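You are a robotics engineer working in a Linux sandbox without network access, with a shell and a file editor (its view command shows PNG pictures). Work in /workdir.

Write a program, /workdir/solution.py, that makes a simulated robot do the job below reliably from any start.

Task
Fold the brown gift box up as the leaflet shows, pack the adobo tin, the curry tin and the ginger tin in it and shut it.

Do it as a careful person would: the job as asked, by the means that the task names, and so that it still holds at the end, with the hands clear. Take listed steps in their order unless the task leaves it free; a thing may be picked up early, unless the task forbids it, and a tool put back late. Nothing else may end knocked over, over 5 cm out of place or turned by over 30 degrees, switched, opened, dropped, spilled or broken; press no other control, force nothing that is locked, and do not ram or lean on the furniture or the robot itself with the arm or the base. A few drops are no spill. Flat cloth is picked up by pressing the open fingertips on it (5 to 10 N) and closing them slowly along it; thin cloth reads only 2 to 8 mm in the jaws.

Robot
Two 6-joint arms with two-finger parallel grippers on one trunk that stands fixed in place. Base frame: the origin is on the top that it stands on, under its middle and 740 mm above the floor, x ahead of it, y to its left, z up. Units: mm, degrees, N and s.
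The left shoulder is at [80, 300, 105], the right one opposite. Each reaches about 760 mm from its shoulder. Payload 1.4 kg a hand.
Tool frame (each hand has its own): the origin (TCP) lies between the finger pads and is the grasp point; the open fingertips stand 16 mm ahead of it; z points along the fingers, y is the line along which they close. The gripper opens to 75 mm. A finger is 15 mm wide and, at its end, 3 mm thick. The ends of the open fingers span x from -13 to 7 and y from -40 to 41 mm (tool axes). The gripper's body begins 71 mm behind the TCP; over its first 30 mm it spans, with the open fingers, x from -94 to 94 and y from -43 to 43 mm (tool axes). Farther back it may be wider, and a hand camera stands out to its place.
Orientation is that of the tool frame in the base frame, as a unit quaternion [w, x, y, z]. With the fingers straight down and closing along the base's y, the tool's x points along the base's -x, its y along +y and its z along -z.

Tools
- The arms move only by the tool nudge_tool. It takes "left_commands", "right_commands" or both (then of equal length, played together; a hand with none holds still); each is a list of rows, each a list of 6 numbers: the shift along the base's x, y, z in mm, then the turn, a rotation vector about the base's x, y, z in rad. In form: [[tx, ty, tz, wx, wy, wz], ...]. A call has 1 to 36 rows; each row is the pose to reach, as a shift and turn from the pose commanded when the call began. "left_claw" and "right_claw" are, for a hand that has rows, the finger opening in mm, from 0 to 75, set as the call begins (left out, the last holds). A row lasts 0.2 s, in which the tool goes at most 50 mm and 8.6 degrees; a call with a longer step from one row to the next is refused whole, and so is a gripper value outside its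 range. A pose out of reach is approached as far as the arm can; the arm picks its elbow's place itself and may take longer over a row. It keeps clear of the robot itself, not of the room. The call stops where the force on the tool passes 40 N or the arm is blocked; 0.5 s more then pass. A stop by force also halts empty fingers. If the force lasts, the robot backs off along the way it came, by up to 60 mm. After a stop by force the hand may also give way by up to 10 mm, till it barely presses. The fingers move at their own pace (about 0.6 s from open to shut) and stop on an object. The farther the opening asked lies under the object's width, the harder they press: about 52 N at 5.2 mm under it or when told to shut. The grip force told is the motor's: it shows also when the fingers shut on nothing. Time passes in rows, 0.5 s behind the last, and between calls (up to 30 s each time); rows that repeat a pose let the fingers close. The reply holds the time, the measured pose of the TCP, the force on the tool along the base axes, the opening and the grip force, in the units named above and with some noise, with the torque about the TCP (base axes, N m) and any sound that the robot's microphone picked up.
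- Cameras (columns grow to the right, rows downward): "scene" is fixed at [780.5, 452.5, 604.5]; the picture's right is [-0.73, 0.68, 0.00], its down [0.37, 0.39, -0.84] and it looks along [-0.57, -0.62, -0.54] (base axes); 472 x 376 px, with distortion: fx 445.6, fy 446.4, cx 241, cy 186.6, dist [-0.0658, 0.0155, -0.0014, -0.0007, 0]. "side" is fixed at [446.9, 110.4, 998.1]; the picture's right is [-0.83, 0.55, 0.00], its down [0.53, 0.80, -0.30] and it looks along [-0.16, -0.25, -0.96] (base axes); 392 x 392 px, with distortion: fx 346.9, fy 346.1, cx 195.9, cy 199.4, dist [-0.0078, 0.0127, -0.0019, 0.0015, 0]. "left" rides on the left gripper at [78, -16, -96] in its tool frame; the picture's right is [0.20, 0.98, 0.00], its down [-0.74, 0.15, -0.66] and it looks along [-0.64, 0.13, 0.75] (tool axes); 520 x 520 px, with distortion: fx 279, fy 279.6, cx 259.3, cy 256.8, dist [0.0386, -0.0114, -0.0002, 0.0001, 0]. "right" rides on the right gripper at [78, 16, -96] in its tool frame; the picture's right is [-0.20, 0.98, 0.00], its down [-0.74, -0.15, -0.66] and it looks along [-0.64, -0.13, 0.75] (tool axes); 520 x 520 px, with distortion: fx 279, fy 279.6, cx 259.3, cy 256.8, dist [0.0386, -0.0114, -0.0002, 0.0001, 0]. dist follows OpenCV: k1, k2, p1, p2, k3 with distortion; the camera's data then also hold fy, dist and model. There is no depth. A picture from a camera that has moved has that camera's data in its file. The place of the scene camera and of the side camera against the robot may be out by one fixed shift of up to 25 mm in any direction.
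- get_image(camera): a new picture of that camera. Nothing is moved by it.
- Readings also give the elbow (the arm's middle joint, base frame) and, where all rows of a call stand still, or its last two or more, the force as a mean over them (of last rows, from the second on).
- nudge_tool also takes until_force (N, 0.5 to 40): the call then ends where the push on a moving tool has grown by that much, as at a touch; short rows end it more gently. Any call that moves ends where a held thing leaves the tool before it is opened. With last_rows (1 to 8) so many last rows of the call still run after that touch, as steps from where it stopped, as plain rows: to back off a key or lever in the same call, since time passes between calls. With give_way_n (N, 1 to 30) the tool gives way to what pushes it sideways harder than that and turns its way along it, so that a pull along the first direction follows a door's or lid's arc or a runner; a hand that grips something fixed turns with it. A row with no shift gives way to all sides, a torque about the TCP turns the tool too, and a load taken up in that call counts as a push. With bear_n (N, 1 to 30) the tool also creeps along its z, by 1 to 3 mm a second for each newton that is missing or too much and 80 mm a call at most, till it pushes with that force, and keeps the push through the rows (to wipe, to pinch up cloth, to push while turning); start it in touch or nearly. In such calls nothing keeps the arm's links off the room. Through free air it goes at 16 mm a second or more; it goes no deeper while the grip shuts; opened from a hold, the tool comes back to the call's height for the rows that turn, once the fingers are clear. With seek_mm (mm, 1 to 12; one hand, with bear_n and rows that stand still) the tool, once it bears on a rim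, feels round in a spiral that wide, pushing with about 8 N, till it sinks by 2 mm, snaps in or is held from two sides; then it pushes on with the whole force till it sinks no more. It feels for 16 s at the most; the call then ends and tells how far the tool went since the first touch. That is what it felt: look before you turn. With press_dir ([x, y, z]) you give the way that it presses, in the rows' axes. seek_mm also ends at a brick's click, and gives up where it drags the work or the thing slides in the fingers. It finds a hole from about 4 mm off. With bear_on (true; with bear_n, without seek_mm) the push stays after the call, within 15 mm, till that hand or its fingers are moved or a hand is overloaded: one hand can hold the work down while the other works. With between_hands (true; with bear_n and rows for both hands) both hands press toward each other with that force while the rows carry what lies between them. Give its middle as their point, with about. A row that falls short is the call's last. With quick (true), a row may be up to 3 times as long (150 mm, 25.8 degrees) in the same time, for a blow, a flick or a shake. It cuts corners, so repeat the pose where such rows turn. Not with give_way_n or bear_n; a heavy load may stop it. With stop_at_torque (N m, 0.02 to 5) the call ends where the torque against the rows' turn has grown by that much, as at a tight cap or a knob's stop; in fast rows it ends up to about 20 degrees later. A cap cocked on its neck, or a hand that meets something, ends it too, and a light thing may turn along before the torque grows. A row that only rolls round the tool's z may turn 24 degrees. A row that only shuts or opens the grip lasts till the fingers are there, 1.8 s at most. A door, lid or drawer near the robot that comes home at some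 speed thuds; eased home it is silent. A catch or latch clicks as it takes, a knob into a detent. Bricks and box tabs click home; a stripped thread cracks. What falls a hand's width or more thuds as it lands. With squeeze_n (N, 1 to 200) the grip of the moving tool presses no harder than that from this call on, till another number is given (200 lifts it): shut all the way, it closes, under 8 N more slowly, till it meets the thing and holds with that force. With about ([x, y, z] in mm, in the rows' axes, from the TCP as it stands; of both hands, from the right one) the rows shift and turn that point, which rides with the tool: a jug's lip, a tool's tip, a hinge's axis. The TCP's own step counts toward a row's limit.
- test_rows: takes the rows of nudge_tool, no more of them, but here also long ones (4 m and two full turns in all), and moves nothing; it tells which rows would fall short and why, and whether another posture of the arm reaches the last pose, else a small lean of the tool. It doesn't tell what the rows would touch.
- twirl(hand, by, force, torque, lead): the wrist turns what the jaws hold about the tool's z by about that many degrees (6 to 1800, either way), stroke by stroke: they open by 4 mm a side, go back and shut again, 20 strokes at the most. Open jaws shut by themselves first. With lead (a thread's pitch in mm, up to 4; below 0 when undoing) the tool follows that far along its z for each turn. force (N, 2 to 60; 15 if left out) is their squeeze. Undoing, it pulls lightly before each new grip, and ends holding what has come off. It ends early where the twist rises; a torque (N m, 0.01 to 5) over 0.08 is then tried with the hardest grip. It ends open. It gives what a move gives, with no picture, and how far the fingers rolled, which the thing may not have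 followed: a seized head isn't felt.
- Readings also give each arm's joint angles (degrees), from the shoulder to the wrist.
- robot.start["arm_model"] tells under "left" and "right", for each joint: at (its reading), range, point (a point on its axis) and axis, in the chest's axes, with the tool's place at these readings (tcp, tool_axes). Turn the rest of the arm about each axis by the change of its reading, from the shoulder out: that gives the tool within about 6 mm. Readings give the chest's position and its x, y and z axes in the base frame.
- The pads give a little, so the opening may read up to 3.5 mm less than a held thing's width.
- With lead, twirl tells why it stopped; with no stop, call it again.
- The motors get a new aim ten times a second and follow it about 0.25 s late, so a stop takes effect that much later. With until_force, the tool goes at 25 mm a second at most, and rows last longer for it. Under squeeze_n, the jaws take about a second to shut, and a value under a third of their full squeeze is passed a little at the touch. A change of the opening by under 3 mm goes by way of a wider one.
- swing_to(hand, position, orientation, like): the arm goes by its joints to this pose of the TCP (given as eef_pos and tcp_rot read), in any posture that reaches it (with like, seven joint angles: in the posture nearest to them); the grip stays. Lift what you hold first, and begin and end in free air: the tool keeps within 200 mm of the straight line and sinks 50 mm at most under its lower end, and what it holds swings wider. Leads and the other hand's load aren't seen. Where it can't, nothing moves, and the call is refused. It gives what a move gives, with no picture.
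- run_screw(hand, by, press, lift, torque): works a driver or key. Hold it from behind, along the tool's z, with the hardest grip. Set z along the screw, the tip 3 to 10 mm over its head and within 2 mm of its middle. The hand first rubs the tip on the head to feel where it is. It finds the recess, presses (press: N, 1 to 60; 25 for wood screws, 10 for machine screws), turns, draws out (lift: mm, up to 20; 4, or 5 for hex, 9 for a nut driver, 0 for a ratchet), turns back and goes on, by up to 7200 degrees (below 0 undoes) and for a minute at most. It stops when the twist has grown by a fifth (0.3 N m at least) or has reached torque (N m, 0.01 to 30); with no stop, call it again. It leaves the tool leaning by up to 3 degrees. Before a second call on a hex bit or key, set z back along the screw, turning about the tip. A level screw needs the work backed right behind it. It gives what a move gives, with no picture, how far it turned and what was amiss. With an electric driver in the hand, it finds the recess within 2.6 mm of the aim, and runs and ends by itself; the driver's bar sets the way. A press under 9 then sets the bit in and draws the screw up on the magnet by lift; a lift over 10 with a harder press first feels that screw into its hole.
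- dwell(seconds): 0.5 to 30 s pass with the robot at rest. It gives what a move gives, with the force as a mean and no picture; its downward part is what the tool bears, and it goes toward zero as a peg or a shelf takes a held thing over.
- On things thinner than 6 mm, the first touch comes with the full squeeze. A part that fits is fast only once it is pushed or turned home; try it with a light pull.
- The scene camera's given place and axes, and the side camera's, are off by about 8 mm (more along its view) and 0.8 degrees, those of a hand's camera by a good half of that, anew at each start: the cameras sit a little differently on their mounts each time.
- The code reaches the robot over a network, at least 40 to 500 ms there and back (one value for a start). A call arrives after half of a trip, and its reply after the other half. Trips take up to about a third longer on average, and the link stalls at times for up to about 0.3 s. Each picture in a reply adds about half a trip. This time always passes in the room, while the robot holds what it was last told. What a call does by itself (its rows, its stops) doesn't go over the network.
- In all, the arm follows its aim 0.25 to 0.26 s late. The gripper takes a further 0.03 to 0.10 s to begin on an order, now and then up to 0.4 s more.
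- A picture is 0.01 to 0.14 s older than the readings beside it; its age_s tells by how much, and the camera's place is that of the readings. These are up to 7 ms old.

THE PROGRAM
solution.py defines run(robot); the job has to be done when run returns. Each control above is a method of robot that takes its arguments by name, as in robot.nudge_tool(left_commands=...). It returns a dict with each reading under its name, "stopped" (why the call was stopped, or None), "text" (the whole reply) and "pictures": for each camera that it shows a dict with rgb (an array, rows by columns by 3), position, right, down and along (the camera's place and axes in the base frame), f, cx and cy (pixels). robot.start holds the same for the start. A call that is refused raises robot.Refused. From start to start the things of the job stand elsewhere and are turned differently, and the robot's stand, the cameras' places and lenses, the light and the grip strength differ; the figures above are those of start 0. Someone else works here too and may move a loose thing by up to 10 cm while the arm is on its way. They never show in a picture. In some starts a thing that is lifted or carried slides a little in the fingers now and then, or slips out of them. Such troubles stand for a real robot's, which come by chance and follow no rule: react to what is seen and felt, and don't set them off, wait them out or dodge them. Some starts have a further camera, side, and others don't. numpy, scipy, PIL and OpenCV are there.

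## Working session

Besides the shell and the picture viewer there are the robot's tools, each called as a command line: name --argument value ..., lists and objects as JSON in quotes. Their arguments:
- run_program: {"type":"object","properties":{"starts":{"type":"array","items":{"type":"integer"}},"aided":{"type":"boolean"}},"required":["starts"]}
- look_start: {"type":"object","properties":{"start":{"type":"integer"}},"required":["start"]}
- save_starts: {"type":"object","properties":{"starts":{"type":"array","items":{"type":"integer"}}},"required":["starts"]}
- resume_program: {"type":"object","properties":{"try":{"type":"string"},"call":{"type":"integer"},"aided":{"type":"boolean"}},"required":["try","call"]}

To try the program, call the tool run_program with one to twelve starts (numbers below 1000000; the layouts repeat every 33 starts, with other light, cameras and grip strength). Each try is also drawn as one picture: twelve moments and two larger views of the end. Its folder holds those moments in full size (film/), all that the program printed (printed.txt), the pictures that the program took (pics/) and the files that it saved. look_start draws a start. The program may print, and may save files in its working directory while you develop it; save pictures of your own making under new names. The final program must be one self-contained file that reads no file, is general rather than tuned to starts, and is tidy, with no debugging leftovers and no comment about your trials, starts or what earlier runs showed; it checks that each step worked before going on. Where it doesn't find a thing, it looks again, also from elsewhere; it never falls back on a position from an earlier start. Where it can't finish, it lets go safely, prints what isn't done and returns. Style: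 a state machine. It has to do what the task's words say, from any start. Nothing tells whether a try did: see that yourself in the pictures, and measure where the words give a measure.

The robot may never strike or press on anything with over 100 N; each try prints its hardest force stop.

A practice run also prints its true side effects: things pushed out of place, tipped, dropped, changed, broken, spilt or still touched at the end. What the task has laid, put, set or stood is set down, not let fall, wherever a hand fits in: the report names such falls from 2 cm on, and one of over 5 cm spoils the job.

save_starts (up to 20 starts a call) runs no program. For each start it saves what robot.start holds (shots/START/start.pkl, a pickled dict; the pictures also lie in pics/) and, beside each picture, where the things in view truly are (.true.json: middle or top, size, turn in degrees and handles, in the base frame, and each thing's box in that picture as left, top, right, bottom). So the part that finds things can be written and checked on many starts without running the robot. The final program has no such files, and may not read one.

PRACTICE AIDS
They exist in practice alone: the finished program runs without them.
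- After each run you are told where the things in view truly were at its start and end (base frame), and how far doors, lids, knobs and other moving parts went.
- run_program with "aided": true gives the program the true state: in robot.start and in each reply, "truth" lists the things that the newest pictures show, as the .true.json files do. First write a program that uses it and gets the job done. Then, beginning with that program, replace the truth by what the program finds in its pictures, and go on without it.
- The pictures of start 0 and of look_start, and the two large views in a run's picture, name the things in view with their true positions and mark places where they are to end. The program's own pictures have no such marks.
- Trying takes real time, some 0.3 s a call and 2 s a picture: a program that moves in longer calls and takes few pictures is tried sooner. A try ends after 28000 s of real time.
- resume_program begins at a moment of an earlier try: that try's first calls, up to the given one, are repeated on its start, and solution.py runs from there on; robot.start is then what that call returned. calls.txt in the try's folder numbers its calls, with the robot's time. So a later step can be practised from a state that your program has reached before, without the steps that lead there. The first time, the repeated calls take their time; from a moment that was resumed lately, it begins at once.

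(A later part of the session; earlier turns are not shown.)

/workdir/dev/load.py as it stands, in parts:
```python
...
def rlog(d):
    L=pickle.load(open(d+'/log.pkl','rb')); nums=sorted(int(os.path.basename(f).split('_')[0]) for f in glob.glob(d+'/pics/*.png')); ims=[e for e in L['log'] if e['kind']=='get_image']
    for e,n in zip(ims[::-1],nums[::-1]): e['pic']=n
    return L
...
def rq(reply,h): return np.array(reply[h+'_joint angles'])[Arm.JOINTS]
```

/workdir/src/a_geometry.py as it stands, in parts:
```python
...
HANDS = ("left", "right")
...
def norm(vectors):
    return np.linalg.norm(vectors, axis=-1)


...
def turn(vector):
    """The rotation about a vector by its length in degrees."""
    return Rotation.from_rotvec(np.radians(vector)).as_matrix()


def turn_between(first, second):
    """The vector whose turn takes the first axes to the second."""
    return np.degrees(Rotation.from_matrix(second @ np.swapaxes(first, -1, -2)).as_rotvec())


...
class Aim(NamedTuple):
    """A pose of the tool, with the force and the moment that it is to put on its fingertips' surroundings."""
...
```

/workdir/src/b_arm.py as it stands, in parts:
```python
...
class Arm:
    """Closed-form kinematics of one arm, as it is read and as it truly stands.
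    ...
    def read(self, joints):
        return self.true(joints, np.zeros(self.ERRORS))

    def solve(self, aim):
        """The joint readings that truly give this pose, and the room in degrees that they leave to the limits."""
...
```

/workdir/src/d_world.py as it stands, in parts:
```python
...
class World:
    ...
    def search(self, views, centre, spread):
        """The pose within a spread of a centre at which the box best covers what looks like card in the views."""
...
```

run_program --starts '[2,1,7,16,31,29]' --aided true

```text
start 2: the program ran to its end; ended at 283 s after 139 calls; force stops 1, the hardest at 45 N; side effects: gift box front is still touched; picture: runs/093_start2/film.png
truly, at the start (base frame, mm): brown gift box middle [234.0, -229.0, 2.0], turned 122.0 degrees; adobo tin middle [109.0, 135.0, 17.0], turned -89.0 degrees; brown gift box inside top [231.0, -231.0, 3.0], turned 122.0 degrees; curry tin middle [196.0, 150.0, 17.0], turned -80.0 degrees; ginger tin middle [283.0, 165.0, 17.0], turned -71.0 degrees; brown gift box left front ear middle [383.0, -289.0, 2.0], turned to -0.0 degrees (shut 90.0, open 0.0); brown gift box left outer wall middle [306.0, -345.0, 2.0], turned to 0.0 degrees (shut 90.0, open 0.0); brown gift box left wall top middle [325.0, -375.0, 2.0], turned to 0.0 degrees (shut 90.0, open 0.0); brown gift box left inner wall middle [343.0, -405.0, 2.0], turned to 0.0 degrees (shut 90.0, open 0.0); brown gift box front wall middle [316.0, -179.0, 2.0], turned to 0.0 degrees (shut 90.0, open 0.0); brown gift box left back ear middle [221.0, -388.0, 2.0], turned to 0.0 degrees (shut 90.0, open 0.0); white tin board middle [196.0, 150.0, 4.0], turned -80.0 degrees; brown gift box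 back wall middle [152.0, -280.0, 2.0], turned to -0.0 degrees (shut 90.0, open 0.0); brown gift box right front ear middle [248.0, -69.0, 2.0], turned to -0.0 degrees (shut 90.0, open 0.0); brown gift box right outer wall middle [163.0, -113.0, 2.0], turned to 0.0 degrees (shut 90.0, open 0.0); brown gift box left lid wing middle [131.0, -429.0, 2.0], turned to 0.0 degrees (shut 90.0, open 0.0)
truly, at the end (base frame, mm): brown gift box middle [330.0, -231.0, 2.0], turned -72.0 degrees; adobo tin middle [109.0, 135.0, 17.0], turned -89.0 degrees; brown gift box inside top [334.0, -230.0, 3.0], turned -72.0 degrees; curry tin middle [196.0, 150.0, 17.0], turned -80.0 degrees; ginger tin middle [283.0, 165.0, 17.0], turned -71.0 degrees; brown gift box front wall middle [271.0, -250.0, 34.0], turned to 92.8 degrees (shut 90.0, open 0.0); brown gift box left front ear middle [254.0, -130.0, 32.0], turned to 47.8 degrees (shut 90.0, open 0.0); brown gift box right front ear middle [311.0, -372.0, 33.0], turned to 0.6 degrees (shut 90.0, open 0.0); brown gift box back wall middle [415.0, -203.0, 22.0], turned to 38.7 degrees (shut 90.0, open 0.0); brown gift box left outer wall middle [288.0, -102.0, 2.0], turned to -0.0 degrees (shut 90.0, open 0.0); brown gift box right outer wall middle [373.0, -360.0, 2.0], turned to 0.1 degrees (shut 90.0, open 0.0); brown gift box left wall top middle [277.0, -67.0, 2.0], turned to 0.1 degrees (shut 90.0, open 0.0); brown gift box right wall top middle [384.0, -394.0, 2.0], turned to 0.1 degrees (shut 90.0, open 0.0); brown gift box left back ear middle [374.0, -81.0, 21.0], turned to 1.0 degrees (shut 90.0, open 0.0); brown gift box right back ear middle [454.0, -326.0, 21.0], turned to 0.9 degrees (shut 90.0, open 0.0); brown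 gift box left inner wall middle [266.0, -34.0, 2.0], turned to 0.0 degrees (shut 90.0, open 0.0)
truly, parts that move: brown gift box left front ear turns from 90 (shut) to 0 (open) degrees: -0 at the start, -0 to 89.9 on the way, 47.8 at the end; brown gift box left outer wall turns from 90 (shut) to 0 (open) degrees: 0 at the start, -0.3 to 1.1 on the way, -0 at the end; brown gift box left wall top turns from 90 (shut) to 0 (open) degrees: 0 at the start, -0.1 to 0.2 on the way, 0.1 at the end; brown gift box left inner wall turns from 90 (shut) to 0 (open) degrees: 0 at the start, 0 to 0.1 on the way, 0 at the end; brown gift box front wall turns from 90 (shut) to 0 (open) degrees: 0 at the start, -2.1 to 93 on the way, 92.8 at the end; brown gift box left back ear turns from 90 (shut) to 0 (open) degrees: 0 at the start, 0 to 1.1 on the way, 1 at the end; brown gift box back wall turns from 90 (shut) to 0 (open) degrees: -0 at the start, -0.2 to 91.4 on the way, 38.7 at the end; brown gift box right front ear turns from 90 (shut) to 0 (open) degrees: -0 at the start, -0 to 1.3 on the way, 0.6 at the end
raise_back: stopped in row 16 (left hand): the arm was blocked; the commanded pose is now the measured one
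turn_round: stopped in row 6 (right hand): the force on the tool passed its limit at 45 N (the readings are from after the stop); the commanded pose is now the measured one
['124:turn_round'] setbacks 2 cpu 57

start 1: the program ran to its end; ended at 307 s after 154 calls; force stops 0; side effects: gift box front is still touched; gift box lid is still touched; gift box left dust is still touched; picture: runs/093_start1/film.png
truly, at the start (base frame, mm): brown gift box middle [246.0, -264.0, 2.0], turned 110.0 degrees; adobo tin middle [297.0, 170.0, 17.0], turned 121.0 degrees; brown gift box inside top [242.0, -265.0, 3.0], turned 110.0 degrees; curry tin middle [229.0, 114.0, 17.0], turned 130.0 degrees; ginger tin middle [161.0, 58.0, 17.0], turned 139.0 degrees; brown gift box left front ear middle [380.0, -352.0, 2.0], turned to -0.0 degrees (shut 90.0, open 0.0); brown gift box front wall middle [336.0, -231.0, 2.0], turned to 0.0 degrees (shut 90.0, open 0.0); brown gift box left outer wall middle [293.0, -392.0, 2.0], turned to 0.0 degrees (shut 90.0, open 0.0); brown gift box left wall top middle [305.0, -425.0, 2.0], turned to 0.0 degrees (shut 90.0, open 0.0); brown gift box left inner wall middle [317.0, -459.0, 2.0], turned to 0.0 degrees (shut 90.0, open 0.0); brown gift box right front ear middle [291.0, -110.0, 2.0], turned to -0.0 degrees (shut 90.0, open 0.0); brown gift box left back ear middle [201.0, -417.0, 2.0], turned to 0.0 degrees (shut 90.0, open 0.0); white tin board middle [229.0, 114.0, 4.0], turned 130.0 degrees; brown gift box back wall middle [155.0, -297.0, 2.0], turned to -0.0 degrees (shut 90.0, open 0.0); brown gift box right outer wall middle [200.0, -136.0, 2.0], turned to 0.0 degrees (shut 90.0, open 0.0); brown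 gift box right wall top middle [187.0, -102.0, 2.0], turned to 0.0 degrees (shut 90.0, open 0.0)
truly, at the end (base frame, mm): brown gift box middle [334.0, -217.0, 2.0], turned -70.0 degrees; adobo tin middle [296.0, 170.0, 17.0], turned 120.0 degrees; brown gift box inside top [338.0, -216.0, 3.0], turned -70.0 degrees; curry tin middle [228.0, 115.0, 17.0], turned 129.0 degrees; ginger tin middle [160.0, 59.0, 17.0], turned 138.0 degrees; brown gift box front wall middle [274.0, -239.0, 34.0], turned to 89.6 degrees (shut 90.0, open 0.0); brown gift box left lid wing middle [341.0, -91.0, 128.0], turned to -2.4 degrees (shut 90.0, open 0.0); brown gift box lid middle [380.0, -201.0, 127.0], turned to -13.3 degrees (shut 90.0, open 0.0); brown gift box left back ear middle [344.0, -77.0, 32.0], turned to -1.0 degrees (shut 90.0, open 0.0); brown gift box back wall middle [387.0, -198.0, 33.0], turned to 103.5 degrees (shut 90.0, open 0.0); brown gift box left front ear middle [249.0, -118.0, 33.0], turned to 38.8 degrees (shut 90.0, open 0.0); brown gift box tuck flap middle [379.0, -201.0, 218.0], turned to 0.2 degrees (shut 90.0, open 0.0); brown gift box right front ear middle [318.0, -360.0, 33.0], turned to 0.6 degrees (shut 90.0, open 0.0); brown gift box left outer wall middle [288.0, -89.0, 2.0], turned to 0.2 degrees (shut 90.0, open 0.0); brown gift box right outer wall middle [381.0, -345.0, 2.0], turned to 0.0 degrees (shut 90.0, open 0.0); brown gift box left wall top middle [276.0, -56.0, 2.0], turned to 0.0 degrees (shut 90.0, open 0.0)
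truly, parts that move: brown gift box left front ear turns from 90 (shut) to 0 (open) degrees: -0 at the start, -0 to 89.8 on the way, 38.8 at the end; brown gift box front wall turns from 90 (shut) to 0 (open) degrees: 0 at the start, -2.9 to 93 on the way, 89.6 at the end; brown gift box left outer wall turns from 90 (shut) to 0 (open) degrees: 0 at the start, -0.3 to 1.8 on the way, 0.2 at the end; brown gift box left wall top turns from 90 (shut) to 0 (open) degrees: 0 at the start, 0 to 0.1 on the way, 0 at the end; brown gift box left inner wall turns from 90 (shut) to 0 (open) degrees: 0 at the start, 0 to 0.1 on the way, 0 at the end; brown gift box right front ear turns from 90 (shut) to 0 (open) degrees: -0 at the start, -0 to 0.8 on the way, 0.6 at the end; brown gift box left back ear turns from 90 (shut) to 0 (open) degrees: 0 at the start, -14.8 to 1.8 on the way, -1 at the end; brown gift box back wall turns from 90 (shut) to 0 (open) degrees: -0 at the start, -0.2 to 142.6 on the way, 103.5 at the end
crease_back: stopped in row 14 (left hand): the arm was blocked; the commanded pose is now the measured one
raise_back: stopped in row 7 (left hand): the arm was blocked; the commanded pose is now the measured one
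['148:raise_back'] setbacks 2 cpu 60

start 7: the program ran to its end; ended at 290 s after 137 calls; force stops 0; side effects: gift box front is still touched; gift box lid is still touched; gift box left dust is still touched; picture: runs/093_start7/film.png
truly, at the start (base frame, mm): brown gift box middle [250.0, -202.0, 2.0], turned 107.0 degrees; adobo tin middle [255.0, 99.0, 17.0], turned 80.0 degrees; brown gift box inside top [246.0, -203.0, 3.0], turned 107.0 degrees; curry tin middle [167.0, 100.0, 17.0], turned 89.0 degrees; ginger tin middle [79.0, 101.0, 17.0], turned 98.0 degrees; brown gift box left front ear middle [380.0, -296.0, 2.0], turned to -0.0 degrees (shut 90.0, open 0.0); brown gift box left outer wall middle [291.0, -332.0, 2.0], turned to 0.0 degrees (shut 90.0, open 0.0); brown gift box left wall top middle [302.0, -366.0, 2.0], turned to 0.0 degrees (shut 90.0, open 0.0); brown gift box front wall middle [342.0, -173.0, 2.0], turned to 0.0 degrees (shut 90.0, open 0.0); brown gift box left inner wall middle [312.0, -400.0, 2.0], turned to 0.0 degrees (shut 90.0, open 0.0); brown gift box left back ear middle [198.0, -353.0, 2.0], turned to 0.0 degrees (shut 90.0, open 0.0); brown gift box back wall middle [158.0, -231.0, 2.0], turned to -0.0 degrees (shut 90.0, open 0.0); brown gift box right front ear middle [302.0, -51.0, 2.0], turned to -0.0 degrees (shut 90.0, open 0.0); brown gift box right outer wall middle [209.0, -72.0, 2.0], turned to 0.0 degrees (shut 90.0, open 0.0); white tin board middle [167.0, 100.0, 4.0], turned 89.0 degrees; brown gift box left lid wing middle [101.0, -371.0, 2.0], turned to 0.0 degrees (shut 90.0, open 0.0)
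truly, at the end (base frame, mm): brown gift box middle [329.0, -227.0, 2.0], turned -68.0 degrees; adobo tin middle [255.0, 99.0, 17.0], turned 80.0 degrees; brown gift box inside top [332.0, -226.0, 3.0], turned -68.0 degrees; curry tin middle [167.0, 100.0, 17.0], turned 89.0 degrees; ginger tin middle [79.0, 101.0, 17.0], turned 98.0 degrees; brown gift box front wall middle [270.0, -251.0, 34.0], turned to 91.0 degrees (shut 90.0, open 0.0); brown gift box left lid wing middle [340.0, -97.0, 130.0], turned to 0.5 degrees (shut 90.0, open 0.0); brown gift box lid middle [384.0, -204.0, 129.0], turned to 0.4 degrees (shut 90.0, open 0.0); brown gift box left back ear middle [338.0, -84.0, 33.0], turned to 1.0 degrees (shut 90.0, open 0.0); brown gift box tuck flap middle [382.0, -205.0, 220.0], turned to 0.4 degrees (shut 90.0, open 0.0); brown gift box left front ear middle [244.0, -133.0, 32.0], turned to 46.9 degrees (shut 90.0, open 0.0); brown gift box back wall middle [387.0, -203.0, 34.0], turned to 91.4 degrees (shut 90.0, open 0.0); brown gift box right front ear middle [319.0, -370.0, 33.0], turned to 0.2 degrees (shut 90.0, open 0.0); brown gift box left outer wall middle [277.0, -102.0, 2.0], turned to 0.6 degrees (shut 90.0, open 0.0); brown gift box right outer wall middle [381.0, -353.0, 2.0], turned to 0.0 degrees (shut 90.0, open 0.0); brown gift box left wall top middle [263.0, -68.0, 2.0], turned to 0.3 degrees (shut 90.0, open 0.0)
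truly, parts that move: brown gift box left front ear turns from 90 (shut) to 0 (open) degrees: -0 at the start, -0 to 89.5 on the way, 46.9 at the end; brown gift box left outer wall turns from 90 (shut) to 0 (open) degrees: 0 at the start, -1.5 to 0.8 on the way, 0.6 at the end; brown gift box left wall top turns from 90 (shut) to 0 (open) degrees: 0 at the start, 0 to 0.5 on the way, 0.3 at the end; brown gift box front wall turns from 90 (shut) to 0 (open) degrees: 0 at the start, -3.1 to 93.8 on the way, 91 at the end; brown gift box left inner wall turns from 90 (shut) to 0 (open) degrees: 0 at the start, 0 to 0.3 on the way, 0.2 at the end; brown gift box left back ear turns from 90 (shut) to 0 (open) degrees: 0 at the start, 0 to 2.2 on the way, 1 at the end; brown gift box back wall turns from 90 (shut) to 0 (open) degrees: -0 at the start, -0.8 to 92.8 on the way, 91.4 at the end; brown gift box right front ear turns from 90 (shut) to 0 (open) degrees: -0 at the start, -0 to 0.3 on the way, 0.2 at the end
raise_back: stopped in row 17 (left hand): the arm was blocked; the commanded pose is now the measured one
raise_back: stopped in row 13 (left hand): the arm was blocked; the commanded pose is now the measured one
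['131:raise_back'] setbacks 2 cpu 57

start 16: the program ran to its end; ended at 694 s after 259 calls; force stops 0; side effects: none; picture: runs/093_start16/film.png
truly, at the start (base frame, mm): brown gift box middle [340.0, 205.0, 2.0], turned 67.0 degrees; adobo tin middle [162.0, 615.0, 17.0], turned -121.0 degrees; brown gift box inside top [336.0, 207.0, 3.0], turned 67.0 degrees; curry tin middle [244.0, 583.0, 17.0], turned -112.0 degrees; ginger tin middle [325.0, 550.0, 17.0], turned -103.0 degrees; brown gift box right outer wall middle [392.0, 331.0, 2.0], turned to 0.0 degrees (shut 90.0, open 0.0); brown gift box right wall top middle [406.0, 364.0, 2.0], turned to 0.0 degrees (shut 90.0, open 0.0); brown gift box right front ear middle [477.0, 288.0, 2.0], turned to -0.0 degrees (shut 90.0, open 0.0); brown gift box right inner wall middle [419.0, 397.0, 2.0], turned to 0.0 degrees (shut 90.0, open 0.0); brown gift box right back ear middle [301.0, 361.0, 2.0], turned to 0.0 degrees (shut 90.0, open 0.0); brown gift box front wall middle [429.0, 168.0, 2.0], turned to 0.0 degrees (shut 90.0, open 0.0); brown gift box back wall middle [251.0, 242.0, 2.0], turned to -0.0 degrees (shut 90.0, open 0.0); brown gift box right lid wing middle [207.0, 387.0, 2.0], turned to 0.0 degrees (shut 90.0, open 0.0); brown gift box lid middle [163.0, 279.0, 2.0], turned to -0.0 degrees (shut 90.0, open 0.0); brown gift box left outer wall middle [288.0, 80.0, 2.0], turned to 0.0 degrees (shut 90.0, open 0.0); brown gift box left front ear middle [378.0, 50.0, 2.0], turned to -0.0 degrees (shut 90.0, open 0.0)
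truly, at the end (base frame, mm): brown gift box middle [305.0, 232.0, 2.0], turned -83.0 degrees; adobo tin middle [162.0, 615.0, 17.0], turned -121.0 degrees; brown gift box inside top [309.0, 233.0, 3.0], turned -83.0 degrees; curry tin middle [244.0, 583.0, 17.0], turned -112.0 degrees; ginger tin middle [325.0, 550.0, 17.0], turned -103.0 degrees; brown gift box right lid wing middle [396.0, 127.0, 129.0], turned to -0.5 degrees (shut 90.0, open 0.0); brown gift box left lid wing middle [367.0, 357.0, 129.0], turned to 0.4 degrees (shut 90.0, open 0.0); brown gift box right wall top middle [317.0, 133.0, 66.0], turned to 93.0 degrees (shut 90.0, open 0.0); brown gift box left inner wall middle [279.0, 438.0, 3.0], turned to 0.5 degrees (shut 90.0, open 0.0); brown gift box left wall top middle [283.0, 403.0, 2.0], turned to 0.8 degrees (shut 90.0, open 0.0); brown gift box right outer wall middle [318.0, 129.0, 34.0], turned to 89.6 degrees (shut 90.0, open 0.0); brown gift box right inner wall middle [317.0, 137.0, 34.0], turned to 86.4 degrees (shut 90.0, open 0.0); brown gift box left back ear middle [361.0, 368.0, 32.0], turned to -13.1 degrees (shut 90.0, open 0.0); brown gift box right front ear middle [280.0, 128.0, 35.0], turned to 89.5 degrees (shut 90.0, open 0.0); brown gift box left front ear middle [223.0, 351.0, 33.0], turned to 0.5 degrees (shut 90.0, open 0.0); brown gift box left outer wall middle [288.0, 367.0, 2.0], turned to 0.1 degrees (shut 90.0, open 0.0)
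truly, parts that move: brown gift box right outer wall turns from 90 (shut) to 0 (open) degrees: 0 at the start, -0.7 to 90.5 on the way, 89.6 at the end; brown gift box right wall top turns from 90 (shut) to 0 (open) degrees: 0 at the start, -0.1 to 98.9 on the way, 93 at the end; brown gift box right front ear turns from 90 (shut) to 0 (open) degrees: -0 at the start, -0 to 154.9 on the way, 89.5 at the end; brown gift box right inner wall turns from 90 (shut) to 0 (open) degrees: 0 at the start, 0 to 110.7 on the way, 86.4 at the end; brown gift box right back ear turns from 90 (shut) to 0 (open) degrees: 0 at the start, -27.8 to 156.8 on the way, 89.6 at the end; brown gift box front wall turns from 90 (shut) to 0 (open) degrees: 0 at the start, -3.7 to 93.4 on the way, 85 at the end; brown gift box back wall turns from 90 (shut) to 0 (open) degrees: -0 at the start, -0.8 to 96 on the way, 86.1 at the end; brown gift box right lid wing turns from 90 (shut) to 0 (open) degrees: 0 at the start, -0.5 to 5.1 on the way, -0.5 at the end
roll_side: the right hand has not got the doubled side wall
['258:fold_ears'] setbacks 1 cpu 69

start 31: the program ran to its end; ended at 361 s after 129 calls; force stops 0; side effects: none; picture: runs/093_start31/film.png
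truly, at the start (base frame, mm): brown gift box middle [242.0, 239.0, 2.0], turned 79.0 degrees; adobo tin middle [69.0, 613.0, 17.0], turned -92.0 degrees; brown gift box inside top [238.0, 239.0, 3.0], turned 79.0 degrees; curry tin middle [156.0, 624.0, 17.0], turned -83.0 degrees; ginger tin middle [244.0, 635.0, 17.0], turned -74.0 degrees; brown gift box right front ear middle [360.0, 347.0, 2.0], turned to -0.0 degrees (shut 90.0, open 0.0); brown gift box front wall middle [337.0, 220.0, 2.0], turned to 0.0 degrees (shut 90.0, open 0.0); brown gift box right outer wall middle [268.0, 372.0, 2.0], turned to 0.0 degrees (shut 90.0, open 0.0); brown gift box right wall top middle [275.0, 407.0, 2.0], turned to 0.0 degrees (shut 90.0, open 0.0); brown gift box right inner wall middle [281.0, 442.0, 2.0], turned to 0.0 degrees (shut 90.0, open 0.0); brown gift box left front ear middle [311.0, 94.0, 2.0], turned to -0.0 degrees (shut 90.0, open 0.0); brown gift box right back ear middle [173.0, 383.0, 2.0], turned to 0.0 degrees (shut 90.0, open 0.0); brown gift box back wall middle [147.0, 257.0, 2.0], turned to -0.0 degrees (shut 90.0, open 0.0); brown gift box left outer wall middle [217.0, 105.0, 2.0], turned to 0.0 degrees (shut 90.0, open 0.0); brown gift box left wall top middle [210.0, 70.0, 2.0], turned to 0.0 degrees (shut 90.0, open 0.0); brown gift box left back ear middle [124.0, 130.0, 2.0], turned to 0.0 degrees (shut 90.0, open 0.0)
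truly, at the end (base frame, mm): brown gift box middle [387.0, 210.0, 2.0], turned -135.0 degrees; adobo tin middle [69.0, 613.0, 17.0], turned -92.0 degrees; brown gift box inside top [390.0, 207.0, 3.0], turned -135.0 degrees; curry tin middle [156.0, 624.0, 17.0], turned -83.0 degrees; ginger tin middle [244.0, 635.0, 17.0], turned -74.0 degrees; brown gift box right lid wing middle [378.0, 59.0, 125.0], turned to -25.7 degrees (shut 90.0, open 0.0); brown gift box lid middle [451.0, 147.0, 126.0], turned to -2.7 degrees (shut 90.0, open 0.0); brown gift box right back ear middle [357.0, 63.0, 30.0], turned to -25.4 degrees (shut 90.0, open 0.0); brown gift box right outer wall middle [293.0, 115.0, 14.0], turned to 21.7 degrees (shut 90.0, open 0.0); brown gift box right front ear middle [255.0, 173.0, 40.0], turned to 49.0 degrees (shut 90.0, open 0.0); brown gift box back wall middle [437.0, 161.0, 34.0], turned to 79.8 degrees (shut 90.0, open 0.0); brown gift box right wall top middle [270.0, 91.0, 27.0], turned to 1.0 degrees (shut 90.0, open 0.0); brown gift box right inner wall middle [247.0, 68.0, 41.0], turned to 0.2 degrees (shut 90.0, open 0.0); brown gift box tuck flap middle [466.0, 133.0, 215.0], turned to -1.6 degrees (shut 90.0, open 0.0); brown gift box front wall middle [326.0, 270.0, 26.0], turned to 49.4 degrees (shut 90.0, open 0.0); brown gift box left lid wing middle [532.0, 230.0, 127.0], turned to 0.7 degrees (shut 90.0, open 0.0)
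truly, parts that move: brown gift box right front ear turns from 90 (shut) to 0 (open) degrees: -0 at the start, -0 to 89.7 on the way, 49 at the end; brown gift box front wall turns from 90 (shut) to 0 (open) degrees: 0 at the start, -4.1 to 93.6 on the way, 49.4 at the end; brown gift box right outer wall turns from 90 (shut) to 0 (open) degrees: 0 at the start, -1 to 44 on the way, 21.7 at the end; brown gift box right wall top turns from 90 (shut) to 0 (open) degrees: 0 at the start, -0.1 to 1.1 on the way, 1 at the end; brown gift box right inner wall turns from 90 (shut) to 0 (open) degrees: 0 at the start, 0 to 0.2 on the way, 0.2 at the end; brown gift box left front ear turns from 90 (shut) to 0 (open) degrees: -0 at the start, -0 to 1.4 on the way, 0.8 at the end; brown gift box right back ear turns from 90 (shut) to 0 (open) degrees: 0 at the start, -46.9 to 2.2 on the way, -25.4 at the end; brown gift box back wall turns from 90 (shut) to 0 (open) degrees: -0 at the start, -0.8 to 139.8 on the way, 79.8 at the end
fold_ears: the place [405. 332. 103.] is out of reach
fold_ears: the place [404. 333. 103.] is out of reach
['128:fold_ears'] setbacks 2 cpu 47

start 29: the program ran to its end; ended at 326 s after 151 calls; force stops 0; side effects: gift box front is still touched; gift box lid is still touched; gift box right dust is still touched; picture: runs/093_start29/film.png
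truly, at the start (base frame, mm): brown gift box middle [244.0, 182.0, 2.0], turned 64.0 degrees; adobo tin middle [124.0, 584.0, 17.0], turned -61.0 degrees; brown gift box inside top [240.0, 184.0, 3.0], turned 64.0 degrees; curry tin middle [193.0, 639.0, 17.0], turned -52.0 degrees; ginger tin middle [263.0, 693.0, 17.0], turned -43.0 degrees; brown gift box right front ear middle [385.0, 256.0, 2.0], turned to -0.0 degrees (shut 90.0, open 0.0); brown gift box right wall top middle [318.0, 337.0, 2.0], turned to 0.0 degrees (shut 90.0, open 0.0); brown gift box right outer wall middle [303.0, 304.0, 2.0], turned to 0.0 degrees (shut 90.0, open 0.0); brown gift box right inner wall middle [334.0, 369.0, 2.0], turned to 0.0 degrees (shut 90.0, open 0.0); brown gift box front wall middle [331.0, 140.0, 2.0], turned to 0.0 degrees (shut 90.0, open 0.0); brown gift box right back ear middle [214.0, 339.0, 2.0], turned to 0.0 degrees (shut 90.0, open 0.0); brown gift box back wall middle [157.0, 224.0, 2.0], turned to -0.0 degrees (shut 90.0, open 0.0); brown gift box right lid wing middle [121.0, 370.0, 2.0], turned to 0.0 degrees (shut 90.0, open 0.0); brown gift box left front ear middle [274.0, 25.0, 2.0], turned to -0.0 degrees (shut 90.0, open 0.0); brown gift box left outer wall middle [185.0, 59.0, 2.0], turned to 0.0 degrees (shut 90.0, open 0.0); brown gift box lid middle [71.0, 265.0, 2.0], turned to 0.0 degrees (shut 90.0, open 0.0)
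truly, at the end (base frame, mm): brown gift box middle [335.0, 205.0, 2.0], turned -107.0 degrees; adobo tin middle [124.0, 584.0, 17.0], turned -61.0 degrees; brown gift box inside top [339.0, 204.0, 3.0], turned -107.0 degrees; curry tin middle [193.0, 639.0, 17.0], turned -52.0 degrees; ginger tin middle [263.0, 693.0, 17.0], turned -43.0 degrees; brown gift box front wall middle [274.0, 224.0, 34.0], turned to 90.4 degrees (shut 90.0, open 0.0); brown gift box right lid wing middle [360.0, 76.0, 130.0], turned to -0.1 degrees (shut 90.0, open 0.0); brown gift box lid middle [394.0, 187.0, 129.0], turned to 0.3 degrees (shut 90.0, open 0.0); brown gift box right back ear middle [358.0, 64.0, 33.0], turned to 1.0 degrees (shut 90.0, open 0.0); brown gift box tuck flap middle [392.0, 188.0, 220.0], turned to 0.0 degrees (shut 90.0, open 0.0); brown gift box right front ear middle [259.0, 104.0, 33.0], turned to 47.6 degrees (shut 90.0, open 0.0); brown gift box back wall middle [396.0, 187.0, 34.0], turned to 90.9 degrees (shut 90.0, open 0.0); brown gift box left front ear middle [312.0, 347.0, 33.0], turned to 0.4 degrees (shut 90.0, open 0.0); brown gift box left outer wall middle [375.0, 335.0, 2.0], turned to 0.5 degrees (shut 90.0, open 0.0); brown gift box right outer wall middle [295.0, 75.0, 2.0], turned to 0.3 degrees (shut 90.0, open 0.0); brown gift box right wall top middle [285.0, 41.0, 2.0], turned to 0.1 degrees (shut 90.0, open 0.0)
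truly, parts that move: brown gift box right front ear turns from 90 (shut) to 0 (open) degrees: -0 at the start, -0 to 88.9 on the way, 47.6 at the end; brown gift box right wall top turns from 90 (shut) to 0 (open) degrees: 0 at the start, -0.2 to 0.3 on the way, 0.1 at the end; brown gift box right outer wall turns from 90 (shut) to 0 (open) degrees: 0 at the start, -0.8 to 1 on the way, 0.3 at the end; brown gift box right inner wall turns from 90 (shut) to 0 (open) degrees: 0 at the start, -0.1 to 0.1 on the way, 0 at the end; brown gift box front wall turns from 90 (shut) to 0 (open) degrees: 0 at the start, -1.6 to 93.3 on the way, 90.4 at the end; brown gift box right back ear turns from 90 (shut) to 0 (open) degrees: 0 at the start, 0 to 1.6 on the way, 1 at the end; brown gift box back wall turns from 90 (shut) to 0 (open) degrees: -0 at the start, -0.8 to 91.1 on the way, 90.9 at the end; brown gift box right lid wing turns from 90 (shut) to 0 (open) degrees: 0 at the start, -0.1 to 5.7 on the way, -0.1 at the end
raise_back: stopped in row 16 (right hand): the arm was blocked; the commanded pose is now the measured one
raise_back: stopped in row 13 (right hand): the arm was blocked; the commanded pose is now the measured one
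['145:raise_back'] setbacks 2 cpu 61
```

```bash
cd /workdir; cat > tmp/blk.py <<'E'
exec(open('dev/load.py').read())
import re
ok=[]
for d in sorted(sum((glob.glob(f'runs/{int(r):03d}_*') for r in sys.argv[1:]),[])):
    L=rlog(d); S=L['start']; zero={h:Arm(S['arm_model'][h],np.array(S['chest position'])) for h in HANDS}
    for e in L['log']:
        if e['kind']!='nudge_tool': continue
        m=re.search(r"row (\d+) \((left|right) hand\): the arm was blocked",e['reply']['stopped'] or '')
        for h in HANDS:
            if h+'_commands' not in e['args']: continue
            r=np.array(e['args'][h+'_commands']); s=zero[h].read(e['sent'][0][h]); q=zero[h].solve(Aim(s.place+r[:,:3],turn(np.degrees(r[:,3:]))@s.axes))[0]
            i=int(m[1])-1 if m else -1; a=rq(e['reply'],h); A,B=zero[h].read(q[i]),zero[h].read(a); mm,deg=norm(A.place-B.place),norm(turn_between(A.axes,B.axes))
            t=f"{d[5:]} {e['n']} {h[0]} row{i+1}/{len(r)} dq{(q[i]-a).round()} mm{mm:.0f} deg{deg:.0f} step{norm(r[i,:3]-r[i-1,:3]):.0f} F{np.round(e['reply'][h+'_wrist_force'])}"
            if m and m[2]==h: print('BLK',t)
            elif not e['reply']['stopped'] and 'short' not in e['reply']['text']: ok.append((mm,deg,t))
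for k in (0,1):
    for o in sorted(ok,key=lambda o:-o[k])[:7]: print('ok ',o[2])
E
OMP_NUM_THREADS=1 python3 tmp/blk.py 90 91 93; cut -c1-130 runs/093_start16/notes.txt | tail -32; cut -c1-130 runs/093_start31/notes.txt | tail -14
```

```text
== 164 roll_side
   STOP 179 stopped in row 4 (right hand): the held thing left the tool; the commanded pose is now the measured one
TROUBLE the right hand has not got the doubled side wall @ roll_side sink_tabs check_grip
== 196 recover
   unseen l rbe
   unseen rbe
212 L 288,236,274 e-2,0,-1 fr=53/54 ba=84/84 rfe=85/85 ro=51/52 rt=47/46 ri=54/53
== 212 roll_side
   station [304. 233. 277.] room 25
   unseen rbe
229 L 301,233,276 e-3,-0,-1 fr=88/89 rbe=88
   !! 245 heard: click, click
258 L 302,232,277 e-3,0,-0 rfe=91/90 ro=90/90 rt=90/93 ri=91/86
== 258 fold_ears
Traceback (most recent call last):
  File "solution.py", line 2303, in run
    note(f"== {rec.n} {job.state}"); line.append(f"{rec.n}:{job.state}"); job.step()
                                                                          ~~~~~~~~^^
  File "solution.py", line 2166, in step
    self.state = getattr(self, self.state)()
                 ~~~~~~~~~~~~~~~~~~~~~~~~~^^
  File "solution.py", line 1900, in fold_ears
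    self.present_side(hand)
    ~~~~~~~~~~~~~~~~~^^^^^^
  File "solution.py", line 1889, in present_side
    self.hold_side()
    ~~~~~~~~~~~~~~^^
  File "solution.py", line 2324, in _stop
    def _stop(self): raise SystemError("first side done")
                     ^^^^^^^^^^^^^^^^^^^^^^^^^^^^^^^^^^^^
SystemError: first side done

== 76 turn_round
   station [343. 199. 253.] room 25
92 L 334,202,252 e6,-2,-1 fr=90/92
== 92 raise_back
106 L 335,206,254 e7,-2,-1 fr=50/54 ba=92/94 li=7/-2
== 106 crease_back
119 L 394,207,225 e7,-3,-0 ba=81/80 li=-4/-3 rbe=-25/-25 ro=-0/22 rw=1/-26
== 119 fold_ears
TROUBLE the place [405. 332. 103.] is out of reach @ fold_ears present_side hold_front take do approach travel reach
== 120 recover
   unseen ro ri
128 L 393,208,224 e6,-2,-1 lbe=-5 ro=21/22 rw=-26/-26
== 128 fold_ears
TROUBLE the place [404. 333. 103.] is out of reach @ fold_ears present_side hold_front take do approach travel reachTraceback (most recent call last):
  File "/workdir/tmp/blk.py", line 13, in <module>
    t=f"{d[5:]} {e['n']} {h[0]} row{i+1}/{len(r)} dq{(q[i]-a).round()} mm{mm:.0f} deg{deg:.0f} step{norm(r[i,:3]-r[i-1,:3]):.0f} F{np.round(e['reply'][h+'_wrist_force'])}"
                                                                                                                 ~^^^^^^^^
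IndexError: index -2 is out of bounds for axis 0 with size 1
```

```bash
cd /workdir; cp -r src bak/src_$(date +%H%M); wc -l src/*.py; cat src/e_body.py
```

```text
   147 src/a_geometry.py
   155 src/b_arm.py
   125 src/c_box.py
   455 src/d_world.py
   231 src/e_body.py
   244 src/f_aims.py
   231 src/g_worker.py
   588 src/h_job.py
  2176 total


# ------------------------------------------------------------------------------------------------------------- moving

class Body:
    """Sends joint paths as rows, with allowance for the joints' softness and friction.

    A path has one line for each step: six joint readings, then the force and the moment that the fingertips are to exert.
    """
    STIFFNESS = np.array([80, 80, 80, 10, 10, 10.0])
    FRICTION = np.array([0.35, 0.2, 0.41, 0.62, 0.78, 0.68])
    LOAD_FRICTION = np.array([0, 1.0, 0.57, 0.31, 0, 0])
    DROOP = np.array([0, 0.12, -0.2, -0.15, -0.47, 0])

    def __init__(self, robot):
        self.robot, self.reply, self.clicks = robot, robot.start, 0
        self.arms = {hand: Arm(robot.start["arm_model"][hand], np.array(robot.start["chest position"])) for hand in HANDS}
        self.sent, self.goal, self.lead = {}, {}, {}
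        self.take_over()

    def take_over(self, commands=None):
        """Goes on from these joint commands, or from where the arms stand, as the robot does after a stop."""
        for hand in HANDS:
            joints = commands[hand] if commands else self.joints(hand)
            self.sent[hand], self.goal[hand], self.lead[hand] = joints, np.r_[joints, np.zeros(6)], np.zeros(6)

    def joints(self, hand):
        return np.array(self.reply[hand + "_joint angles"], float)[Arm.JOINTS]

    def gap(self, hand):
        return self.reply[hand + "_finger_gap"]

    def pose(self, hand):
        return self.arms[hand].true(self.joints(hand))

    def aim(self, hand):
        goal = self.goal[hand]
        return self.arms[hand].true(goal[:6]).pushing(goal[6:9], goal[9:])

    def balls(self, hand, joints=None, gap=None):
        return arm_balls(self.arms[hand], hand, self.joints(hand) if joints is None else joints, self.gap(hand) if gap is None else gap)

    def shape(self, camera, joints=None):
        """What of the robot may stand in a camera's sight."""
        return TRUNK.joined(*(self.balls(hand, joints).part(GRIPPER) if hand == camera else self.balls(hand) for hand in HANDS))

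    def picture(self, camera):
        picture = self.robot.get_image(camera=camera)["pictures"][camera]
        return View(camera, picture, self.joints(camera) if camera in HANDS else None, self.shape(camera))

    def wait(self, seconds):
        for start in range(0, seconds, 30):
            self.reply = self.robot.dwell(seconds=min(30, seconds - start))

    def strained(self, hand, joints, force, moment):
        """The joint command at which the arm, standing at these readings, exerts this force and moment."""
        arm = self.arms[hand]
        pose = arm.true(joints[..., None, :] + np.vstack([np.zeros(6), 0.01 * np.eye(6)]))
        shifts = (pose.tip[..., 1:, :] - pose.tip[..., :1, :]) / 1000
        turns = pose.axes[..., 1:, :, :] @ np.swapaxes(pose.axes[..., :1, :, :], -1, -2)
        work = (shifts * force[..., None, :] + turns[..., [2, 0, 1], [1, 2, 0]] * moment[..., None, :]).sum(-1)
        return joints + np.degrees(work / math.radians(0.01) / self.STIFFNESS) + self.DROOP * arm.loads(joints)

    def friction(self, hand, joints):
        return self.FRICTION + self.LOAD_FRICTION * abs(self.arms[hand].loads(joints))

    def play(self, paths, claws=None, hold=2, **options):
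        commands = {}
        for hand, path in paths.items():
            steps, lead, rows = np.array([self.goal[hand], *path]), self.lead[hand], []
            strained, limits = self.strained(hand, steps[:, :6], steps[:, 6:9], steps[:, 9:]), self.arms[hand].limits
            for last, command, band in zip(strained, strained[1:], self.friction(hand, steps[1:, :6])):
                lead = np.clip(lead + 3 * (command - last), np.minimum(-band, lead), np.maximum(band, lead))
                rows.append(np.clip(command + lead, limits[:, 0] + 0.5, limits[:, 1] - 0.5))
            commands[hand], self.lead[hand], self.goal[hand] = rows + rows[-1:] * hold, lead, path[-1]
        self.send(commands, claws, **options)

    def send(self, commands, claws=None, **options):
        """Plays joint commands to their end, and takes them up again after a harmless stop."""
        count = max(map(len, commands.values()))
        commands = {hand: np.array([*rows, *[rows[-1]] * (count - len(rows))]) for hand, rows in commands.items()}
        options.update({hand + "_claw": claw for hand, claw in (claws or {}).items() if claw is not None})
        gaps, stops = {hand: self.gap(hand) for hand in HANDS if hand + "_claw" not in options}, 0
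        while count:
            commands = {hand: np.vstack([self.sent[hand], rows]) for hand, rows in commands.items()}
            parts = np.max([self.parts(hand, rows, 46, 8) for hand, rows in commands.items()], axis=0)
            commands, before = {hand: subdivided(rows, parts) for hand, rows in commands.items()}, dict(self.sent)
            self.nudge({hand: rows[:36] for hand, rows in commands.items()}, options)
            options, done = {}, 36
            if self.reply["stopped"] or "short by" in self.reply["text"]:
                stops += 1
                commands = {hand: np.tile(before[hand], (parts.sum(), 1)) for hand in HANDS} | commands
                done = self.go_on(commands, gaps, stops)
            commands, count = {hand: rows[done:] for hand, rows in commands.items()}, max(0, parts.sum() - done)

    def nudge(self, commands, options):
        for hand, rows in commands.items():
            start, poses = self.arms[hand].read(self.sent[hand]), self.arms[hand].read(rows)
            options[hand + "_commands"] = np.c_[poses.place - start.place, np.radians(turn_between(start.axes, poses.axes))].tolist()
        try:
            self.reply = self.robot.nudge_tool(**options)
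        except self.robot.Refused as refusal:
            self.take_over(self.sent)
            raise Stopped(str(refusal)) from refusal
        self.sent.update({hand: rows[-1] for hand, rows in commands.items()})
        self.clicks += self.reply["text"].count("click")

    def go_on(self, commands, gaps, stops):
        """How many rows are done after a stop at which a hand only lost touch or fell a little short; other stops are trouble."""
        touch = re.search(r"row (\d+).*held thing left", self.reply["stopped"] or "")
        short = re.search(r"(left|right) hand out of reach.*?row (\d+).*short by ([\d.]+) mm and ([\d.]+)", self.reply["text"])
        self.sent = {hand: self.joints(hand) for hand in HANDS}
        if stops < 5 and touch and all(self.gap(hand) > 0.8 * gap - 0.3 for hand, gap in gaps.items()):
            return int(touch[1]) - 1
        if stops < 5 and short and not self.reply["stopped"] and float(short[3]) < 15 and float(short[4]) < 6:
            rows, row = commands[short[1]], int(short[2]) - 1
            rows[norm(rows - rows[row]) < 0.01] = self.joints(short[1])
            return row
        self.take_over()
        raise Stopped(self.reply["stopped"] or "an arm fell short of its aim")

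    def parts(self, hand, joints, mm, degrees):
        """Into how many rows each step between joint readings has to be cut."""
        poses = self.arms[hand].read(joints)
        shifts, turns = norm(np.diff(poses.place, axis=0)), norm(turn_between(poses.axes[:-1], poses.axes[1:]))
        return np.ceil(np.maximum(np.maximum(shifts / mm, turns / degrees), 1)).astype(int)

    def line(self, hand, aims, mm=25, degrees=5):
        """The path that takes the tool through these aims in straight lines."""
        path, last = [], self.aim(hand)
        for aim in aims:
            count = math.ceil(max(1, norm(aim.place - last.place) / mm, norm(turn_between(last.axes, aim.axes)) / degrees,
                                  norm(aim.force - last.force) / 3))
            for step in (last.toward(aim, (i + 1) / count) for i in range(count)):
                path.append(np.r_[self.arms[hand].reach(step), step.force, step.moment])
            last = aim
        return path

    def move(self, hand, *aims, mm=25, degrees=5, claw=None, hold=2, **options):
        self.play({hand: self.line(hand, aims, mm, degrees)}, {hand: claw}, hold, **options)

    def follow(self, hand, corners, claw=None):
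        """Goes through free air along straight lines in joint space."""
        path = []
        for start, end in zip([self.goal[hand][:6], *corners], corners):
            fine = np.linspace(start, end, 9)
            count = max(self.parts(hand, fine, 40 / 8, 7 / 8))
            path += [*np.linspace(start, end, count + 1)[1:], end]
        self.play({hand: np.c_[path, np.zeros((len(path), 6))]}, {hand: claw}, 1)

    def grip(self, hand, claw, **options):
        self.play({hand: [self.goal[hand]] * 4}, {hand: claw}, **options)

    def relax(self, hand):
        """Lets the command come back to where the arm stands, so that it doesn't spring when it is freed."""
        joints = self.joints(hand)
        self.goal[hand], self.lead[hand] = np.r_[joints, np.zeros(6)], np.zeros(6)
        self.send({hand: np.linspace(self.sent[hand], joints, 4)[1:]})


def subdivided(rows, parts):
    return np.vstack([np.linspace(start, end, count + 1)[1:] for start, end, count in zip(rows, rows[1:], parts)])


class Planner:
    """Finds ways through free air for one arm, among the box, the tins and the rest of the robot."""
    LEVERS = np.array([6, 6, 5, 3.5, 3, 1.6])

    def __init__(self, body, hand, box, things, bounds, gap, load=None):
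        self.body, self.hand, self.box, self.things, self.bounds, self.gap, self.load = body, hand, box, things, bounds, gap, load
        self.arm, self.other = body.arms[hand], body.balls(OTHER[hand])

    def fixed_clearance(self, whole):
        """The room in millimetres between the arm and what stays where it is, beyond what the robot keeps free by itself."""
        moving, (low, high) = whole.part(MOVING), self.bounds
        walls = np.minimum(moving.centres[..., :2] - low, high - moving.centres[..., :2]).min(-1) - moving.radii
        return np.min([walls.min(-1), moving.gap_to(self.things), trunk_clearance(whole)], axis=0)

    def clearance(self, joints):
        whole = self.body.balls(self.hand, joints, self.gap)
        moving = whole.part(MOVING)
        rooms = [self.fixed_clearance(whole), (moving.centres[..., 2] - moving.radii).min(-1), self.box.gap_to(moving),
                 moving.gap_to(self.other) - 25]
        if self.load:
            load = Balls(self.arm.true(joints).tip[..., None, :], np.array([self.load]))
            rooms += [self.box.gap_to(load), load.gap_to(self.things)]
        return np.min(rooms, axis=0)

    def way(self, end, margin, random):
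        """Corners in joint space that lead from where the arm is aimed to these joint readings."""
        ends = np.array([self.body.goal[self.hand][:6], end])
        rooms = self.clearance(ends)

        def clear(joints):
            needed = np.minimum(margin, (rooms - 2 + 0.12 * norm((joints[:, None] - ends) * self.LEVERS)).min(1))
            return self.clearance(joints) >= needed

        def passable(start, stop):
            return clear(np.linspace(start, stop, 3 + int(norm((stop - start) * self.LEVERS) / 18))).all()

        if passable(*ends):
            return [end]
        for scatter in (12, 25, 45):
            nodes = self.vias(ends, scatter, random)
            nodes = np.vstack([ends, nodes[clear(nodes)][:110]])
            lengths, tried = norm((nodes[:, None] - nodes) * self.LEVERS) + 60, set()
            while len(tried) < 220:
                distances, before = dijkstra(lengths, indices=0, return_predecessors=True)
                if np.isinf(distances[1]):
                    break
                route = [1]
                while route[0]:
                    route.insert(0, before[route[0]])
                for pair in sorted(set(zip(route, route[1:])) - tried):
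                    tried.add(pair)
                    if not passable(*nodes[list(pair)]):
                        lengths[pair] = lengths[pair[::-1]] = np.inf
                        break
                else:
                    return list(nodes[route[1:]])
        raise Trouble(f"there is no free way for the {self.hand} arm")

    def vias(self, ends, scatter, random):
        """Joint readings to pass through: the ends backed off and lifted, and random ones round the way between them."""
        poses = [self.arm.true(joints) for joints in ends]
        near = [self.arm.solve(pose.backed(back).shifted(UP * lift)) for pose in poses
                for back, lift in ((40, 0), (80, 0), (0, 45), (0, 90), (50, 50), (90, 70))]
        near = np.vstack([*(joints for joints, room in near if room > 3), ends])
        first, second = near[random.integers(len(near), size=(2, 500))]
        between = first + (second - first) * random.uniform(size=(500, 1)) + random.normal(size=(500, 6)) * scatter * [0.7, 0.7, 0.7, 1, 1, 1]
        return np.vstack([near[:-2], np.clip(between, self.arm.limits[:, 0] + 6, self.arm.limits[:, 1] - 6)])
```

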